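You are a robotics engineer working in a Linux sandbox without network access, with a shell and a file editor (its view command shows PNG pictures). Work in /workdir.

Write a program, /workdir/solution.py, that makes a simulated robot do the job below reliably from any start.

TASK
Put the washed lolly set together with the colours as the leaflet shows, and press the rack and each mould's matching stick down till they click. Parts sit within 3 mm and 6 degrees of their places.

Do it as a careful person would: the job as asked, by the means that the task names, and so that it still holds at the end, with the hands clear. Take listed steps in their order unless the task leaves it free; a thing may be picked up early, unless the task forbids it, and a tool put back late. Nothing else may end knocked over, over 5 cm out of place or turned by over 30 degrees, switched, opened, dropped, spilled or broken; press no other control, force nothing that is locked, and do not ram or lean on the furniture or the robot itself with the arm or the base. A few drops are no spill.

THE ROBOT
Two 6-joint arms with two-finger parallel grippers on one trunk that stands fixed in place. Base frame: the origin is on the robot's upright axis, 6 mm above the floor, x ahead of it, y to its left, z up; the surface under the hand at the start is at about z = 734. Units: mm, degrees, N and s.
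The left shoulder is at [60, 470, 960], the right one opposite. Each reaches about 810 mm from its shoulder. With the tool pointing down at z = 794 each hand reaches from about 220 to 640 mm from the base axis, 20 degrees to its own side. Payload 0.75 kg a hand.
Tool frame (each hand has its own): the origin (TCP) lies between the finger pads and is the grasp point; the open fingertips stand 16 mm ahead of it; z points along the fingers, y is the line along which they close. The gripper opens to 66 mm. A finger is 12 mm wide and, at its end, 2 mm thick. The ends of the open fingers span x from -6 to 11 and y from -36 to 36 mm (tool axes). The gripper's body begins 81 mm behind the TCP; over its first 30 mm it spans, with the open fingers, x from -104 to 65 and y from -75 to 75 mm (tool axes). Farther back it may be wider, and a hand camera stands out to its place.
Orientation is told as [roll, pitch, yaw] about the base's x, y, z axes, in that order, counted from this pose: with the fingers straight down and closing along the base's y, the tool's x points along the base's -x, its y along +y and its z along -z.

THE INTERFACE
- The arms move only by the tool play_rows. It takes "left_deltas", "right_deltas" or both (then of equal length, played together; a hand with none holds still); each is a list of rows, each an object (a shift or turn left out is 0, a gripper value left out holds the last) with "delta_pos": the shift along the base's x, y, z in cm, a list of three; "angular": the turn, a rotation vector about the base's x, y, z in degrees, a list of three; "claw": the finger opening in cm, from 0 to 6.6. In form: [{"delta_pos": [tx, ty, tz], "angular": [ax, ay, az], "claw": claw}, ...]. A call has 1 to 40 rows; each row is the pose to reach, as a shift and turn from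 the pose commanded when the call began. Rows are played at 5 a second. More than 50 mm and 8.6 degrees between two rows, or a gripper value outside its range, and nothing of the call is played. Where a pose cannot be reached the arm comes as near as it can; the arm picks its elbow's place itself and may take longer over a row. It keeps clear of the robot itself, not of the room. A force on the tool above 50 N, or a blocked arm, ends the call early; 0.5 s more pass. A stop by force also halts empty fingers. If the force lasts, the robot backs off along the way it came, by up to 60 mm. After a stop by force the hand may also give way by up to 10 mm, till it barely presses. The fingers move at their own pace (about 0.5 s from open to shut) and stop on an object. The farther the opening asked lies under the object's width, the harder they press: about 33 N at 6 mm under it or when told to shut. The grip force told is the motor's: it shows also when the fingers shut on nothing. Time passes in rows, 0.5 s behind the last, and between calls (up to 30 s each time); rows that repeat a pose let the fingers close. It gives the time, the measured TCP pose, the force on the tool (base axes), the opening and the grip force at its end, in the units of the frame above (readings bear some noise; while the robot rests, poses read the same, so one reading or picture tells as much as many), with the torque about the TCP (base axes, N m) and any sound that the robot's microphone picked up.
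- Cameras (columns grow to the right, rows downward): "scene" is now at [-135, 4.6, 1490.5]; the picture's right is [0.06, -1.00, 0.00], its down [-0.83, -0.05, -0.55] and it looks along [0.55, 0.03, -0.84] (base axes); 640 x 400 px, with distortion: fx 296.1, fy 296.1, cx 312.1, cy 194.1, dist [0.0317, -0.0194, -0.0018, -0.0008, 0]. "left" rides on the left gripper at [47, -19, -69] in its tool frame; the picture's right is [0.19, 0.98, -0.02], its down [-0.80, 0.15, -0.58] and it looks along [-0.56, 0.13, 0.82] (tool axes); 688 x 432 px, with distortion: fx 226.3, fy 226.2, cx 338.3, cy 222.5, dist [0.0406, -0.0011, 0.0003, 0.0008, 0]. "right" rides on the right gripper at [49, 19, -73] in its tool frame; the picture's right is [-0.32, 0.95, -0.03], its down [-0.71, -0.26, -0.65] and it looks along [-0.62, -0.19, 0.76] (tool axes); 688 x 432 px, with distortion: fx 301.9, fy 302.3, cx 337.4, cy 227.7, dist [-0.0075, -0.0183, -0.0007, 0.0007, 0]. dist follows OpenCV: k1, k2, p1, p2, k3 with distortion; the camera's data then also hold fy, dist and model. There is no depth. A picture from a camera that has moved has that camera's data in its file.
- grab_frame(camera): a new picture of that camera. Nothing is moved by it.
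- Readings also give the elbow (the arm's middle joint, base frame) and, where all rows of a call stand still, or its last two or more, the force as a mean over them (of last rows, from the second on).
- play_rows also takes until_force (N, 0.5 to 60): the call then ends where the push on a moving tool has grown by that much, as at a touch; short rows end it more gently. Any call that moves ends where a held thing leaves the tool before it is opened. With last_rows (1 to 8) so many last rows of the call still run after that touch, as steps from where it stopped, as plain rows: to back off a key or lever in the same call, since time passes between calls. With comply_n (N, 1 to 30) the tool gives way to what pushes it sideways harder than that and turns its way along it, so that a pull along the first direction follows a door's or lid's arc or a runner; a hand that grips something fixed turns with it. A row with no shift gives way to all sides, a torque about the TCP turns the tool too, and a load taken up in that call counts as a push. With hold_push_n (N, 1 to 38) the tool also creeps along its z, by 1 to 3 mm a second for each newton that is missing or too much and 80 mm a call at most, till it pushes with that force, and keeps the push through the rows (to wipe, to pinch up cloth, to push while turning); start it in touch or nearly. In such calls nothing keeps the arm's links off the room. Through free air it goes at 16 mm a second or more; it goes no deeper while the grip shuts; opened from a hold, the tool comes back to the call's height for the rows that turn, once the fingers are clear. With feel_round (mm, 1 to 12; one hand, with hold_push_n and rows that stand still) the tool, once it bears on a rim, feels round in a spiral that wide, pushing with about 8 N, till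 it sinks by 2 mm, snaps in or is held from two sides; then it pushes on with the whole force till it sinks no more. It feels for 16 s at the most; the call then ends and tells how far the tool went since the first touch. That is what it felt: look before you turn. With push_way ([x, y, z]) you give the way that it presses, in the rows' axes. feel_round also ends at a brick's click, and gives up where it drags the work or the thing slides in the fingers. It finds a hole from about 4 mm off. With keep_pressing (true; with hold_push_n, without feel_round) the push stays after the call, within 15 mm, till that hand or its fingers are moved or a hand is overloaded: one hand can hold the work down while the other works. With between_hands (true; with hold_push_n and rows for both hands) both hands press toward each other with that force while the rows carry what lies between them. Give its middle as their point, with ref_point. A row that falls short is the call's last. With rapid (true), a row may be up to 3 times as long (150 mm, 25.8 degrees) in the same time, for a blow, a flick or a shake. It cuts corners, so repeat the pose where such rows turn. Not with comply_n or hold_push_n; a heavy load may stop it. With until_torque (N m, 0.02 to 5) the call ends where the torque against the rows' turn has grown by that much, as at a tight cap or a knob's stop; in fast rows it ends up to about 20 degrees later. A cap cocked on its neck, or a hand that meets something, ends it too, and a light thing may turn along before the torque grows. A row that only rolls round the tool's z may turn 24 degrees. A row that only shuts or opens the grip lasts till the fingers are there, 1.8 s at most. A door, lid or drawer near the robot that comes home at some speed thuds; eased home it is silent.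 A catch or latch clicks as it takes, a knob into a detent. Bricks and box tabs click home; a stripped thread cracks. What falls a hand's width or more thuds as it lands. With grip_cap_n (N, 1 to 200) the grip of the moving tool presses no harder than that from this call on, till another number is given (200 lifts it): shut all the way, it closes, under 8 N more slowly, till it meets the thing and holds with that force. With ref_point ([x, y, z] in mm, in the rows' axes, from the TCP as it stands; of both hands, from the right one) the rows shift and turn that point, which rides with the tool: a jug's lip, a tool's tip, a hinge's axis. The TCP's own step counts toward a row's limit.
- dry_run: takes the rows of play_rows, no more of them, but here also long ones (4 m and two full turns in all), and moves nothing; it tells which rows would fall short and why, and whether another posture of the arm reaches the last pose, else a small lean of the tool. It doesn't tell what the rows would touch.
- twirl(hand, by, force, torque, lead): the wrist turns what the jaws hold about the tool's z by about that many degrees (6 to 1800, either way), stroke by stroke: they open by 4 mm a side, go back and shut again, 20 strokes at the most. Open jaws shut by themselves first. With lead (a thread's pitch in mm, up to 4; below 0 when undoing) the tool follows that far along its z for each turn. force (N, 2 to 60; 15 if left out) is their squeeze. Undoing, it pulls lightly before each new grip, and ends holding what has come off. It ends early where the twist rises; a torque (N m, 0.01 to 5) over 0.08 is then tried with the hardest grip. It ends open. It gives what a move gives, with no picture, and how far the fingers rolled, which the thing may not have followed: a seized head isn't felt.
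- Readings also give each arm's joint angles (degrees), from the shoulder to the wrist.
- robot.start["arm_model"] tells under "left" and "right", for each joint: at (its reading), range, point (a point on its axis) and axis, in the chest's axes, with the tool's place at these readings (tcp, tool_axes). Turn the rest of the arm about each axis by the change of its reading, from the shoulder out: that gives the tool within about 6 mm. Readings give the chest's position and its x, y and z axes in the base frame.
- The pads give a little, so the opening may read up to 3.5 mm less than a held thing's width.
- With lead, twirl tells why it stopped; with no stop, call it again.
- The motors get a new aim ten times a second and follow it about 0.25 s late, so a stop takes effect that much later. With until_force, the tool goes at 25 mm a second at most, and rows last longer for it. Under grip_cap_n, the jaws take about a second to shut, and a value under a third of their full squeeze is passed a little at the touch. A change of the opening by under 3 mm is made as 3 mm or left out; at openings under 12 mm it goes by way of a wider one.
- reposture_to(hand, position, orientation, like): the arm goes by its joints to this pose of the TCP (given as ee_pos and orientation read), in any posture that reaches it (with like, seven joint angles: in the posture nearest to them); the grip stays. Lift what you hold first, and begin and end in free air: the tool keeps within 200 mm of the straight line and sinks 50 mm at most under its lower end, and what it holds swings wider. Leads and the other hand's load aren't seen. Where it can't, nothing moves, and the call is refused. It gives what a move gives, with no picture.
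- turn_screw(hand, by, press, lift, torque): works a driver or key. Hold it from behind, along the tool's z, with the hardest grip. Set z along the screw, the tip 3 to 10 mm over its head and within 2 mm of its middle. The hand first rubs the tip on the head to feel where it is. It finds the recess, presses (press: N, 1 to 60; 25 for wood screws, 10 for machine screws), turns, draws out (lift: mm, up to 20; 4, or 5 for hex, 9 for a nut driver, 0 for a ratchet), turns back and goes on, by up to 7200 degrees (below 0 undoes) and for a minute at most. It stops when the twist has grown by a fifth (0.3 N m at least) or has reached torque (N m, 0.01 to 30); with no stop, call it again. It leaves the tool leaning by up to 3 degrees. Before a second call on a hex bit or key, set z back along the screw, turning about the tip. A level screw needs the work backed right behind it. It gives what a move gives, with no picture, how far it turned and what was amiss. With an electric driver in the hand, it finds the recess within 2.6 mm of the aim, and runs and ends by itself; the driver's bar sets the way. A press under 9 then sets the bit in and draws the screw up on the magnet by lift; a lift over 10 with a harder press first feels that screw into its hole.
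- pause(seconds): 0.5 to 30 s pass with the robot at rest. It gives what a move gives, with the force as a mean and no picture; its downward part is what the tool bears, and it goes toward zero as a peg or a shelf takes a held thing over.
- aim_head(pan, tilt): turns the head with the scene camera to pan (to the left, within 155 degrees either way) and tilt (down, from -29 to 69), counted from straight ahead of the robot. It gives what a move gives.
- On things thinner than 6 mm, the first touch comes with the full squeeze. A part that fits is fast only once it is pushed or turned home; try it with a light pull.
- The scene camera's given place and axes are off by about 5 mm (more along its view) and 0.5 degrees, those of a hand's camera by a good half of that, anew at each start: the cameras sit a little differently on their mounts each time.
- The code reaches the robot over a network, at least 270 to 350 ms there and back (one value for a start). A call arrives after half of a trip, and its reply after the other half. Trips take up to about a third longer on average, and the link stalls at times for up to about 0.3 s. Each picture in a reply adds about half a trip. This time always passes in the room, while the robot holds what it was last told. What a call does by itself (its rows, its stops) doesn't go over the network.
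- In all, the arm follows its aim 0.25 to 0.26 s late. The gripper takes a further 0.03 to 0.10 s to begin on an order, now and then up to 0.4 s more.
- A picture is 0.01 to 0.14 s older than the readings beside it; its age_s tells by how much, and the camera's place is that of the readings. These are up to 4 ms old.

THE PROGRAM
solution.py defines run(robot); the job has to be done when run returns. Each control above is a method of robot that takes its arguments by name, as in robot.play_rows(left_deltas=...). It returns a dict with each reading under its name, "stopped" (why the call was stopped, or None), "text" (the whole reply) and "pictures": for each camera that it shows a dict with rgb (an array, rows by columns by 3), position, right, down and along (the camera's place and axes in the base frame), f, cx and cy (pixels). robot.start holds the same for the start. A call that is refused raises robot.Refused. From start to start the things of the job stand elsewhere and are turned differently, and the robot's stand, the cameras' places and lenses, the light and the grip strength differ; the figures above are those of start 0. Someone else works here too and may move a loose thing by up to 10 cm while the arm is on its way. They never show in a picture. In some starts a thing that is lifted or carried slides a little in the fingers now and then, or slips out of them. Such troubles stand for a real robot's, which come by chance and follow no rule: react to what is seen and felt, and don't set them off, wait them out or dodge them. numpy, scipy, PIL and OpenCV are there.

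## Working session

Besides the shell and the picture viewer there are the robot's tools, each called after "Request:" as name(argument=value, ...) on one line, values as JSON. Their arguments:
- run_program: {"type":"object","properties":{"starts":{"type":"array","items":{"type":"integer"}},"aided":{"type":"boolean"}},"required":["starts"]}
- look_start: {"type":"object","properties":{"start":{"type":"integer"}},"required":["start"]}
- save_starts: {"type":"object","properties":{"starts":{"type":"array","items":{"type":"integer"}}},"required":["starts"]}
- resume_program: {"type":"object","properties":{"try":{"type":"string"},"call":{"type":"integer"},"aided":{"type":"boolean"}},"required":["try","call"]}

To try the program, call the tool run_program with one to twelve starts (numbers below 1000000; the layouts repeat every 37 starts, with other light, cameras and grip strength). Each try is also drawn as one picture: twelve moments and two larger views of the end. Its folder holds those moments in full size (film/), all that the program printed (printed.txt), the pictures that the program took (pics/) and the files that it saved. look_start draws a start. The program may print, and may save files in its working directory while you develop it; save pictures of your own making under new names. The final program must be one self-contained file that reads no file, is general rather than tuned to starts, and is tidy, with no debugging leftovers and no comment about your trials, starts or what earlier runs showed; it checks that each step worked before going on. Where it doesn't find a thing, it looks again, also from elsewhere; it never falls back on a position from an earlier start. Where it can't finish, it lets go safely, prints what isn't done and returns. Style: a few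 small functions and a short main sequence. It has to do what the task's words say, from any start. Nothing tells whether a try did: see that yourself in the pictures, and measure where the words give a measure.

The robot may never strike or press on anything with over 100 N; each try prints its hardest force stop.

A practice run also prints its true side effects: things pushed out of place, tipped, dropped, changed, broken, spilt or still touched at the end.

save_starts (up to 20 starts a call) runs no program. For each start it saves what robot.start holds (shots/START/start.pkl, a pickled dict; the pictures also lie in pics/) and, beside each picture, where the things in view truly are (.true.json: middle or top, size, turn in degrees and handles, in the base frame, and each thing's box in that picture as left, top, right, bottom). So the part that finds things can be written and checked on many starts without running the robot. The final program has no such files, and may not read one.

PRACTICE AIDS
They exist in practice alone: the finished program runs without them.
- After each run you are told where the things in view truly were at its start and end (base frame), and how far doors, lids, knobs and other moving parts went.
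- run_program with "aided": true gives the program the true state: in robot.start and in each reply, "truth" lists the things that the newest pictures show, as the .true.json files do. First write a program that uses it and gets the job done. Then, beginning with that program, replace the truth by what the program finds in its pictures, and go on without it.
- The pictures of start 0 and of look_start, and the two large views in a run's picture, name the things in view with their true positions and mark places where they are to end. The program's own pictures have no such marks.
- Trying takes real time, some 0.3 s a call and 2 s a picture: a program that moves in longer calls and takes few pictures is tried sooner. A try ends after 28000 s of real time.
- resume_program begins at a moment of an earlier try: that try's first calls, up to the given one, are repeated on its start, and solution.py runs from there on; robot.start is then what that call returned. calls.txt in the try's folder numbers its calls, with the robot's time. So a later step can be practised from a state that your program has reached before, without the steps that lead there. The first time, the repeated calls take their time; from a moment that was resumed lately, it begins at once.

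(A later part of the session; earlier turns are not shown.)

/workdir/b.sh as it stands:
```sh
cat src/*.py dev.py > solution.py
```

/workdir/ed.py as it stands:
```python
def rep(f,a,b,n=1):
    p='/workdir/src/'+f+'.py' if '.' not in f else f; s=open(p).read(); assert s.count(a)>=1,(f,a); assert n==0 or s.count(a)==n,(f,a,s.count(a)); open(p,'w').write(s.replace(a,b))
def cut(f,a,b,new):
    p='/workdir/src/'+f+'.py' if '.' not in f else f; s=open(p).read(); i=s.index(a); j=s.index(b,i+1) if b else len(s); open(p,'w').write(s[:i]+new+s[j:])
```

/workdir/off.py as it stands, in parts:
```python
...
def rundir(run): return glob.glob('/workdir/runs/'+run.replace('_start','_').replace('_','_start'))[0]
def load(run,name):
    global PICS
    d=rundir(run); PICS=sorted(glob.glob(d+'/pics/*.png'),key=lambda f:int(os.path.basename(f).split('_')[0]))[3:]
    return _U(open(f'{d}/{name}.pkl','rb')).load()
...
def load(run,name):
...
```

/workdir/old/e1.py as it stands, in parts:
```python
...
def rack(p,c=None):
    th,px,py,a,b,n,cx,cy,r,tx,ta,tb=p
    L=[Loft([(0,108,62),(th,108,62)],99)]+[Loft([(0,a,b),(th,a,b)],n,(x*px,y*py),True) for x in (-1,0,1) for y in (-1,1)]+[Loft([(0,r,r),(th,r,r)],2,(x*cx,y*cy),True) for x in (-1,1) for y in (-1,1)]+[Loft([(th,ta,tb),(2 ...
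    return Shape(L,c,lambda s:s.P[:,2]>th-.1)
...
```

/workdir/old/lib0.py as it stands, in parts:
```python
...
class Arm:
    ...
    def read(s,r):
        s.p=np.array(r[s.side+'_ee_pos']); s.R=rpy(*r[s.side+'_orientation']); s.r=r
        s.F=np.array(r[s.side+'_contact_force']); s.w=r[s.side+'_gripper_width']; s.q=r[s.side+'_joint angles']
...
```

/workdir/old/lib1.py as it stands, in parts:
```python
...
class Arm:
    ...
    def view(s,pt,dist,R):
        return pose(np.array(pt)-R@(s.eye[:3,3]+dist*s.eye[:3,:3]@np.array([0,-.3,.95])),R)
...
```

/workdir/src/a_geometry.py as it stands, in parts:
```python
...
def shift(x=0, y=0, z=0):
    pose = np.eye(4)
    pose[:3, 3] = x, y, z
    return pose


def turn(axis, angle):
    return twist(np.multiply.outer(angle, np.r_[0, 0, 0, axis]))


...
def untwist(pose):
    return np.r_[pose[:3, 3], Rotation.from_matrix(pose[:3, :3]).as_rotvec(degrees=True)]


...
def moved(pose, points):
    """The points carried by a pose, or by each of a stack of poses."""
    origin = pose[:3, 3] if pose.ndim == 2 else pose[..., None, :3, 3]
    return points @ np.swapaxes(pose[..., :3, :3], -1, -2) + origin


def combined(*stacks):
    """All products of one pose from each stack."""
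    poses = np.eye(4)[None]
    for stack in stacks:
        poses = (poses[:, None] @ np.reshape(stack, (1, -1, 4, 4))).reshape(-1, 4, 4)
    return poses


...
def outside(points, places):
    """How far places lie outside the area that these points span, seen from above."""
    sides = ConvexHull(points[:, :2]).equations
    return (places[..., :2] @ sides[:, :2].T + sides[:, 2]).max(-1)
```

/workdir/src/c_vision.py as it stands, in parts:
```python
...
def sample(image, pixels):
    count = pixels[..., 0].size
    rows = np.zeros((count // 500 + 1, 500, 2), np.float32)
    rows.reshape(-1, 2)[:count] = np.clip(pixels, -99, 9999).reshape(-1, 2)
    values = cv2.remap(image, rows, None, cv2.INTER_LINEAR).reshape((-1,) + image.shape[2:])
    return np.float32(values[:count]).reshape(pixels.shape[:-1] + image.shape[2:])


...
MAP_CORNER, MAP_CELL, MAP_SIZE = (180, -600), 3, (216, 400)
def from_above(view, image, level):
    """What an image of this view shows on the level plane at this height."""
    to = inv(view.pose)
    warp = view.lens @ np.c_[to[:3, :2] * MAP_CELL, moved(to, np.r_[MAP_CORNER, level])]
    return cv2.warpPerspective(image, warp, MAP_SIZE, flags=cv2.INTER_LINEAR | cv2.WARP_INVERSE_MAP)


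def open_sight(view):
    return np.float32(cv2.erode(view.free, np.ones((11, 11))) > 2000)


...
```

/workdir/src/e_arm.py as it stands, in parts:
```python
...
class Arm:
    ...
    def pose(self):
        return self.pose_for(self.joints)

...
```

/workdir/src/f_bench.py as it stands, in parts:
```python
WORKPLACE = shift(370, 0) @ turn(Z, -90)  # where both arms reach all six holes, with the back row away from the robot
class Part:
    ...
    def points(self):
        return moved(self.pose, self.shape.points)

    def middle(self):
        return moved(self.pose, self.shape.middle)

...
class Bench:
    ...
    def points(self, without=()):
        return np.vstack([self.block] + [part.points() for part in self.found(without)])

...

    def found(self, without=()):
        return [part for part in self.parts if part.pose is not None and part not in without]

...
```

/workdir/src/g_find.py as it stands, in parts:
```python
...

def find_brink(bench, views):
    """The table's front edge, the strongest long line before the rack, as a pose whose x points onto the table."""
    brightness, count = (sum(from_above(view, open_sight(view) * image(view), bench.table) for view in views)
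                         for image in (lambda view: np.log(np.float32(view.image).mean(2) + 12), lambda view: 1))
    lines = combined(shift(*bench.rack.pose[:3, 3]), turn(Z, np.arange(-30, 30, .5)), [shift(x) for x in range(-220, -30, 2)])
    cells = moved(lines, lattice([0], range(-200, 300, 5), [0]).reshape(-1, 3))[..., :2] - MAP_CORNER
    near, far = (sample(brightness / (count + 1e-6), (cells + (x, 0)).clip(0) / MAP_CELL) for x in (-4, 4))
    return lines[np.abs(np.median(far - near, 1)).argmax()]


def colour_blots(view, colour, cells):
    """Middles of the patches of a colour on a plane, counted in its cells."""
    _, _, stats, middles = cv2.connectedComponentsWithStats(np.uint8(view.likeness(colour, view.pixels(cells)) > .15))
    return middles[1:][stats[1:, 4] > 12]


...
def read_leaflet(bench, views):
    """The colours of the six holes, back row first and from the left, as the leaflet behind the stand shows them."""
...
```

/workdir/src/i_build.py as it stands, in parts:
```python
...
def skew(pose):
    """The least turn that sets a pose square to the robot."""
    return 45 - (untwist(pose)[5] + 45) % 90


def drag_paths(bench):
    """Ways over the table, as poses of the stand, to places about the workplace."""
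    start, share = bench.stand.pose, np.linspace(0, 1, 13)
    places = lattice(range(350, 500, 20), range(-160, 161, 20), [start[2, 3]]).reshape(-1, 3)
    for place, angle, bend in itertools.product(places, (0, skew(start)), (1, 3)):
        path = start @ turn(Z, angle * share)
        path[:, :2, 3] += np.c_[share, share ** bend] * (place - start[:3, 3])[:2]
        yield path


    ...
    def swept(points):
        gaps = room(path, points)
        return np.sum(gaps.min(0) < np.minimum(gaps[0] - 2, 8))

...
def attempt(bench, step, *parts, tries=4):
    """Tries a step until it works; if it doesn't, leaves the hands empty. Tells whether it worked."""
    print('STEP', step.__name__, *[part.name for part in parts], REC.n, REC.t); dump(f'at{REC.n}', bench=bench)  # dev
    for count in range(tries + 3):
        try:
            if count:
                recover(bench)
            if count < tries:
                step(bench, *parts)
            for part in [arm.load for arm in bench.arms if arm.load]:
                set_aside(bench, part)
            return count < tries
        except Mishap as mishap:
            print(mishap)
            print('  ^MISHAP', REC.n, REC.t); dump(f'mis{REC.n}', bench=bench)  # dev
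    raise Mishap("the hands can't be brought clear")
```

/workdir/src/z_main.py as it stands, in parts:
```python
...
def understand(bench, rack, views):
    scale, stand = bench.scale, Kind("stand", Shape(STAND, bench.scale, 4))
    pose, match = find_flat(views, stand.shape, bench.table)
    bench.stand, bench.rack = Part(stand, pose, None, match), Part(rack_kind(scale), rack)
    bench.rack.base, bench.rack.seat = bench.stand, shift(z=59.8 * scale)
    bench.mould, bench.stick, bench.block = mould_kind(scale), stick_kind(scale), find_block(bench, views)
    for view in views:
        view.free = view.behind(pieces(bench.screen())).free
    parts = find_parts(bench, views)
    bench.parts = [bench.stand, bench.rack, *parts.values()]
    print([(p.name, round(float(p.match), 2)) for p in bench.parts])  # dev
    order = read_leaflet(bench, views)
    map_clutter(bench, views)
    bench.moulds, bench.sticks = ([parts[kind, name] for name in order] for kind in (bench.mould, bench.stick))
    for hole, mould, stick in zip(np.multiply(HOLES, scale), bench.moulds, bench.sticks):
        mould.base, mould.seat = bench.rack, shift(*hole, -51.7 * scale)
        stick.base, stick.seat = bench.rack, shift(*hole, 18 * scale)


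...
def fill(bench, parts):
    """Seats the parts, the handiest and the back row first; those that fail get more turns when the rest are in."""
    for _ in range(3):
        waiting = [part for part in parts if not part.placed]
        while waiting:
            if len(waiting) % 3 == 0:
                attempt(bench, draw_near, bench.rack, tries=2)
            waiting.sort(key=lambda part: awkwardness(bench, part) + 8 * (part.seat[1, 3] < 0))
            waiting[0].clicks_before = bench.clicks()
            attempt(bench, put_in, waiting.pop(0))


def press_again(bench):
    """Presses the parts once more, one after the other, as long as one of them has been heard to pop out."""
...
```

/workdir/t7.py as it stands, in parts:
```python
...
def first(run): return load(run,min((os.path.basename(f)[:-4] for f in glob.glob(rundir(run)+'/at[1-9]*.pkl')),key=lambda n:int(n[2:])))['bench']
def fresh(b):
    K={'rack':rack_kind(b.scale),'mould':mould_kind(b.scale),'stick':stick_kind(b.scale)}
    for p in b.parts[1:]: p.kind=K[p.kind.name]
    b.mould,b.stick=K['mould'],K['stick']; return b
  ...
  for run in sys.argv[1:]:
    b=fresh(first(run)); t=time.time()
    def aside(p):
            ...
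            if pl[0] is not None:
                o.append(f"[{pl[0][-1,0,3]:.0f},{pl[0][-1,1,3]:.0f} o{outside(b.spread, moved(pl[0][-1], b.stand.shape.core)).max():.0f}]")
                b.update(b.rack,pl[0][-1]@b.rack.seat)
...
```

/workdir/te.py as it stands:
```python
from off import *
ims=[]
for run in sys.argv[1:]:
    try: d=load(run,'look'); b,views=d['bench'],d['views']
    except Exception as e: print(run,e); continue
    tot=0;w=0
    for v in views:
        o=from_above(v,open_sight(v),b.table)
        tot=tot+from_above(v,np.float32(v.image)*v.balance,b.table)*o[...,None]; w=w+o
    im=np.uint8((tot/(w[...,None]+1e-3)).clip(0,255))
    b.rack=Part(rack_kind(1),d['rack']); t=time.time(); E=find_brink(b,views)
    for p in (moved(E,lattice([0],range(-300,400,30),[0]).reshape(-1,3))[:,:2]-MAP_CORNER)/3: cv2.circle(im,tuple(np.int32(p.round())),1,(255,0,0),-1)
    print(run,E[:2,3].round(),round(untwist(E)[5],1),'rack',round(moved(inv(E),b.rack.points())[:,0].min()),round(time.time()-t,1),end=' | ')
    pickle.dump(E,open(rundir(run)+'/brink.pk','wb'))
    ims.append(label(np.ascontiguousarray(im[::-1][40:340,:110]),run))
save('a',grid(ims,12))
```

View /workdir/v/a.png

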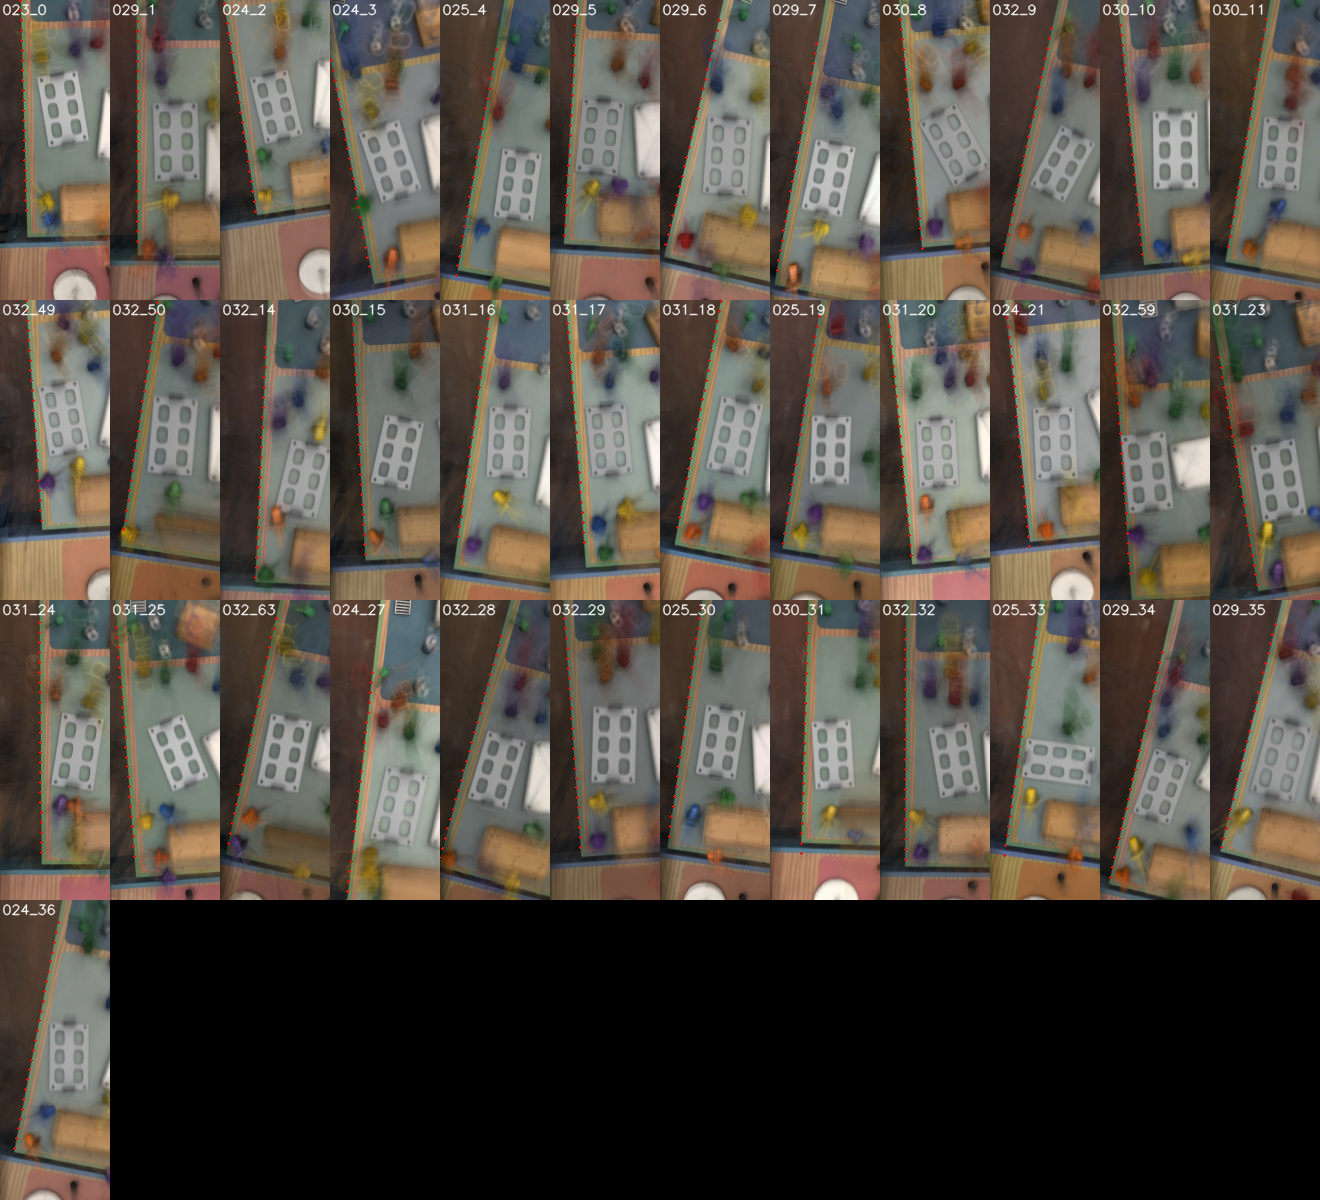

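```bash
cd /workdir && cat > t10.py <<'E'
from off import *
for run in open('L.txt').read().split():
    if int(run[:3])<29: continue
    b=load(run,max((os.path.basename(f)[:-4] for f in glob.glob(rundir(run)+'/at[1-9]*.pkl')),key=lambda n:int(n[2:])))['bench']
    E=pickle.load(open(rundir(run)+'/brink.pk','rb'))
    print(run,round(moved(inv(E),b.stand.points())[:,0].min()),end=' | ')
E
python t10.py; cat src/b_shapes.py | tail -45; grep -n "skew\|spread\|WORKPLACE" src/*.py
```

```text
029_1 22 | 029_5 31 | 029_6 0 | 029_7 21 | 030_8 -4 | 032_9 37 | 030_10 -3 | 030_11 2 | 032_49 4 | 032_50 13 | 032_14 -18 | 030_15 47 | 031_16 20 | 031_17 28 | 031_18 104 | 031_20 45 | 032_59 -1 | 031_23 9 | 031_24 18 | 031_25 58 | 032_63 12 | 032_28 23 | 032_29 34 | 030_31 10 | 032_32 35 | 029_34 -12 | 029_35 -1 |         return hit.reshape(len(points), len(steps)).any(1)

    def outline(self, eye):
        """Edge points seen from the eye, their tangents, outward normals, and which border on the background."""
        key = tuple(np.round(unit(eye) * 40)) + (round(np.log(norm(eye)) * 10),)
        if key not in self.outlines:
            if len(self.outlines) > 150:
                self.outlines.clear()
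            sight = unit(eye - self.points)
            left, right = (self.left_normals * sight).sum(1) > 0, (self.right_normals * sight).sum(1) > 0
            seen = np.flatnonzero(self.wanted & ((left ^ right) | (left & right & self.sharp)))
            seen = seen[~self.hides(self.points[seen], eye)]
            outward = unit(np.cross(self.tangents[seen], sight[seen]))
            outward *= np.sign((outward * (self.left_normals + self.right_normals)[seen]).sum(1))[:, None]
            backed = self.hides(self.points[seen] + 1.2 * outward, eye, 0, np.arange(-80, 80, 2))
            self.outlines[key] = self.points[seen], self.tangents[seen], outward, (left ^ right)[seen] & ~backed
        return self.outlines[key]


CORNERS = list(itertools.product((-1, 1), (-1, 1)))
PEGS = [(96 * x, 50 * y) for x, y in CORNERS]
HOLES = [(x, y) for y in (30, -30) for x in (-60, 0, 60)]
RACK = ([Loft([(0, 108, 62), (5, 108, 62)], Loft.SQUARE)]
        + [Loft([(0, 21.7, 15.3), (5, 21.7, 15.3)], 3.66, at, hollow=True) for at in HOLES]
        + [Loft([(0, 4.4, 4.4), (5, 4.4, 4.4)], 2, at, hollow=True) for at in PEGS]
        + [Loft([(5, 3.5, 19.5), (26, 3.5, 19.5)], Loft.SQUARE, (x, 0)) for x in (-103, 103)])
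STAND = ([Loft([(0, 111, 67.4), (14.4, 111, 67.4)], Loft.SQUARE),
          Loft([(5.3, 108.3, 64.7), (14.4, 108.3, 64.7)], Loft.SQUARE, hollow=True)]
         + [Loft([(5.3, 6.5, 6.5), (61.2, 6.5, 6.5)], 2, at) for at in PEGS]
         + [Loft([(61.2, 3.8, 3.8), (70.7, 3.8, 3.8)], 2, at) for at in PEGS])
MOULD = [Loft([(0, 17.2, 11.3), (56.7, 20.9, 14.1)], 3.7), Loft([(56.7, 23.4, 17), (69.7, 23.4, 17)], 3.7),
         Loft([(3, 15.3, 9.4), (69.7, 19.4, 13)], 3.7, hollow=True)]
STICK = [Loft([(-51.7, 2.9, 2.9), (-50.2, 3.9, 3.9), (-6.8, 3.9, 3.9)]),
         Loft([(-6.8, 16.4, 10.4), (-3.8, 18.3, 11.9), (0, 18.3, 11.9)], 3.6),
         Loft([(0, 23.8, 17.5), (4, 23.8, 17.5)], 3.6),
         Loft([(4, 9, 5.9), (22, 11.7, 5.9), (30, 11.9, 6), (35.8, 9, 4.5)], 3.7)]
BLOCK_SIZES = (200, 115, 30), (200, 30, 115), (115, 30, 200)  # of the sticks' block, on each of its faces


def box(length, width, height):
    """A box with rings all over its sides and its top, which lies at z = 5."""
    sides = [(z, length / 2, width / 2) for z in range(5 - height, 5, 6)]
    return [Loft(sides + [(5 + d / 1e3, length / 2 - d, width / 2 - d) for d in range(0, width // 2, 5)], Loft.SQUARE)]


src/b_shapes.py:57:        spread = np.unique(np.round(self.points / 8), axis=0, return_index=True)[1]
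src/b_shapes.py:58:        self.core, halo = (self.points - 1.5 * outward)[spread], (self.points + 6 * outward)[spread]
src/c_vision.py:4:Colour = namedtuple("Colour", "hue spread window pale vivid")
src/c_vision.py:11:    """Difference from a colour's hue, in its spreads."""
src/c_vision.py:12:    return ((hue - colour.hue + 180) % 360 - 180) / colour.spread
src/c_vision.py:66:            off = np.square(hue_gap(h, colour) * (colour.spread / colour.window))
src/c_vision.py:188:    """Turns spread over all the ways that a part with a half-turn symmetry can lie."""
src/c_vision.py:241:    return colour.hue + colour.spread * float(np.median(np.r_[0, gaps[(np.abs(gaps) < 2.5) & (s > colour.pale)]]))
src/f_bench.py:1:WORKPLACE = shift(370, 0) @ turn(Z, -90)  # where both arms reach all six holes, with the back row away from the robot
src/f_bench.py:41:        self.clutter, self.spread = cKDTree(self.block), None  # spread: the corners of the area where the parts lay
src/f_bench.py:42:        self.way = WORKPLACE[None]  # poses that are kept free for the stand
src/f_bench.py:84:        if self.spread is None:
src/f_bench.py:86:        near, mapped = gaps < 80, np.vstack([self.spread, shoulder(1), shoulder(-1)])
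src/f_bench.py:192:    spread, chosen = joints / joints.std(0), [0]
src/f_bench.py:194:        chosen.append(cdist(spread, spread[chosen[1:] or chosen]).min(1).argmax())
src/g_find.py:70:    bench.spread = bench.points()[ConvexHull(bench.points()[:, :2]).vertices]
src/h_grasp.py:41:        skew = 3 * np.sin(np.radians(roll)) ** 2 + 10 * abs(np.sin(np.radians(2 * roll)))
src/h_grasp.py:42:        grasps += grips((0, 0, 64.5 * s), [roll], range(-80, 81, 10), 5.5, skew, 58, seats=True)
src/h_grasp.py:44:            grasps += grips((0, 0, 33 * s), [roll], range(60, 301, 15), 8, skew + 3, 58, None, gives=True)
src/h_grasp.py:51:        skew = 8 * abs(np.sin(np.radians(roll)))
src/h_grasp.py:52:        grasps += grips((0, 0, 19 * s), [roll], range(-100, 101, 10), 9, skew, 26 * s, seats=roll % 180 == 0)
src/h_grasp.py:53:        grasps += grips((0, 0, 14 * s), [roll], range(-90, 91, 10), 3.5, skew + 4, 26 * s)
src/h_grasp.py:195:    costs += (outside(bench.spread, spots) + 30).clip(0) ** 2 / 60 + norm(spots - part.middle(), axis=1) / 30
src/i_build.py:58:            rack.placed, rack.tried, rack.pose = True, 0, nearest_turn(seat, WORKPLACE)
src/i_build.py:131:def skew(pose):
src/i_build.py:140:    for place, angle, bend in itertools.product(places, (0, skew(start)), (1, 3)):
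src/i_build.py:155:    overhang = outside(bench.spread, moved(path[-1], bench.stand.shape.core)).max()  # the table may end there
src/i_build.py:162:    cost = np.mean(stretch) + (skew(path[-1]) / 20) ** 2 + max(overhang - 15, 0) / 8 + swept(fixed) / 2
src/i_build.py:203:    print(' drag', path[0, :2, 3], path[-1, :2, 3], round(skew(path[0])), round(skew(path[-1])))  # dev
```

```bash
cd /workdir && cat > e2.py <<'E'
from ed import *
cut('g_find','def find_brink','def colour_blots','''def find_brink(bench, views):
    """The table's front edge, the strongest long line before the rack, as a pose whose x points onto the table."""
    light = sum(from_above(view, open_sight(view) * np.log(view.image.mean(2) + 12), bench.table) for view in views)
    light /= sum(from_above(view, open_sight(view), bench.table) for view in views) + 1e-6
    lines = combined(turn(Z, np.arange(-30, 30, .5)), [shift(x) for x in range(-220, -30, 2)])
    lines = shift(*bench.rack.pose[:3, 3]) @ lines
    cells = moved(lines, np.outer(range(-200, 300, 5), Y))[..., :2] - MAP_CORNER
    near, far = (sample(light, (cells + (x, 0)).clip(0) / MAP_CELL) for x in (-4, 4))
    return lines[np.abs(np.median(far - near, 1)).argmax()]


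''')
rep('f_bench','''        self.way = WORKPLACE[None]  # poses that are kept free for the stand
''','''        self.way, self.brink = WORKPLACE[None], None  # poses that are kept free for the stand; the table's front edge
''')
rep('f_bench','''    def found(self''','''    def inset(self, points):
        """How far points lie behind the table's front edge."""
        return moved(inv(self.brink), points)[..., 0]

    def found(self''')
rep('z_main','''    order = read_leaflet(bench, views)
''','''    order, bench.brink = read_leaflet(bench, views), find_brink(bench, views)
''')
rep('h_grasp','''    costs += (outside(bench.spread, spots) + 30).clip(0) ** 2 / 60 + norm(spots - part.middle(), axis=1) / 30
''','''    costs += (outside(bench.spread, spots) + 30).clip(0) ** 2 / 60 + (60 - bench.inset(spots)).clip(0)
    costs += norm(spots - part.middle(), axis=1) / 30
''')
rep('i_build','''    """The least turn that sets a pose square to the robot."""
    return 45 - (untwist(pose)[5] + 45) % 90''','''    """The turn that sets the stand broadside to the robot from this pose."""
    return untwist(inv(pose) @ WORKPLACE)[5]''')
rep('i_build','range(350, 500, 20)','range(350, 500, 15)')
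rep('i_build','''    overhang = outside(bench.spread, moved(path[-1], bench.stand.shape.core)).max()  # the table may end there
    if overhang > 40 and len(path) > 1:''','''    outline = moved(path[-1], bench.stand.shape.core)
    overhang = max(8 - bench.inset(outline).min(), outside(bench.spread, outline).max() - 40, 0)
    if overhang and len(path) > 1:''')
rep('i_build','(skew(path[-1]) / 20) ** 2 + max(overhang - 15, 0) / 8 + swept(fixed) / 2','min((skew(path[-1]) / 20) ** 2, 6) + (overhang + swept(fixed)) / 2')
rep('i_build','except Mishap as mishap:\n            print(mishap)','except (Mishap, ValueError) as mishap:\n            print(mishap)')
rep('z_main','''            attempt(bench, put_in, waiting.pop(0))
''','''            attempt(bench, put_in, waiting.pop(0))
            if bench.inset(bench.stand.points()).min() < -3:
                attempt(bench, draw_near, bench.rack, tries=2)
''')
rep('t7.py',"b=fresh(first(run));","b=fresh(first(run)); b.brink=pickle.load(open(rundir(run)+'/brink.pk','rb'));")
rep('t7.py',"o{outside(b.spread, moved(pl[0][-1], b.stand.shape.core)).max():.0f}","i{b.inset(moved(pl[0][-1], b.stand.shape.core)).min():.0f} s{skew(pl[0][0]):.0f}>{skew(pl[0][-1]):.0f}")
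E
python e2.py; export OMP_NUM_THREADS=1; python te.py 032_14 032_59 031_20; echo; (python t7.py 032_59 032_14 029_34 030_8 031_24 031_18 > o1.txt &  python t7.py 032_63 025_33 032_49 029_35 030_10 029_6 > o2.txt; wait); cat o1.txt o2.txt
```

```text
032_14 [299. -53.] -2.5 rack 49 0.5 | 032_59 [248. -43.] 4.0 rack 6 0.5 | 031_20 [245.  10.] 5.5 rack 39 0.4 | 
032_59 rR10g <350,-60 purple stick> R27/18[ 330. -220.] [395,-20 i22 s78>78] pL13f yL13f bL15f <350,-40 purple stick> R25/16[ 330. -220.] [350,-40 i23 s78>0] gL13 oL19 rL51 | [350,0 i25 s0>0] gR23g oR25g rR25g bR23gf pR23gf yR25gf | 57
032_14 ON:orange stickR23/14[ 350. -220.] rR12g <380,-80 orange stick> R24/15[ 350. -240.] [455,-80 i85 s2>0] pL15f yL20f bL36 <395,0 yellow stick> L13/3[570. 220.] [395,0 i22 s0>0] rL19 oL15f gL50 | pR13f gR23g bR27g rR28g yL24gf oR24gf | 57
029_34 rR12g <395,-60 green mould> L18/6[450. 200.] [395,-60 i32 s-63>-0] gL14 bL17 pL13f [380,-20 i8 s-0>0] rL19 yL14f oL32gf | gR16 bR27g rR27g yR25gf oR28gf pR28gf | 50
030_8 rL11g [365,40 i12 s-10>-10] rL12 oL13 bL14 yL12f pL23f gL34gf | rR20 oR23g pR22gf bR43 yR29gf gR68gf | 64
031_24 rR22g <395,40 yellow mould> L10/1[430. 220.] [380,40 i12 s15>0] pL13 yL13 rL16 oL12f gL13f bL35f | yR14 pR23g rR31g gR24gf oR25gf bR33gf | 59
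031_18 ON:green stickL34/13[410. 260.] rR12g [440,0 i78 s5>0] oL15 yL13f rL16f gL16f bL36 pL39g | pR24g oR25g gL23gf [380,20 i15 s0>0] yR24gf bR31g rR29f | 51
032_63 rL11g [380,40 i25 s-76>-0] pL13 oL14 bL14 yL12f rL21f gL43f | bR27g yR23gf pR32g gR24gf oR33g rR62gf | 77
025_33 rL20g <350,40 green mould> L11/2[390. 220.] [365,40 i25 s12>12] oL13 pL13f gL13f yL18f rL28 bL32 | bR12 oR23g rR24g yR24gf pR25gf gR25gf | 61
032_49 rL11g <365,140 blue mould> L10/1[510. 320.] [365,140 i13 s12>0] bL12 oL13 gL15 yL12f pL13f rL30f | pR23gf bR32g yR29gf [365,80 i8 s0>0] oR47g rR34gf gR102 | 61
029_35 rR11g [380,20 i21 s12>12] rL12 oL16 pL12f [365,0 i11 s12>12] yL13f bL33 gL29f | rR22g oR25g yR23gf pR24gf bR35g gR34gf | 54
030_10 rL11g [365,20 i9 s-1>-1] pL12 yL14 rL15 gL13f oL12f bL17f | yR24g pR29g rR30g bR26gf oR27gf gR32gf | 50
029_6 rR10g <365,0 yellow stick> L33/15[430. 260.] [365,0 i9 s4>0] bL12 gL14 oL19 yL13f rL19f pL26f | pR11f gR24g bR25g oR29g yL23gf rR23gf | 62
```

```bash
cd /workdir && sh b.sh && awk 'length>120 && !/# dev$/ {print FILENAME": "FNR}' src/*.py
```

```text
(no output)
```

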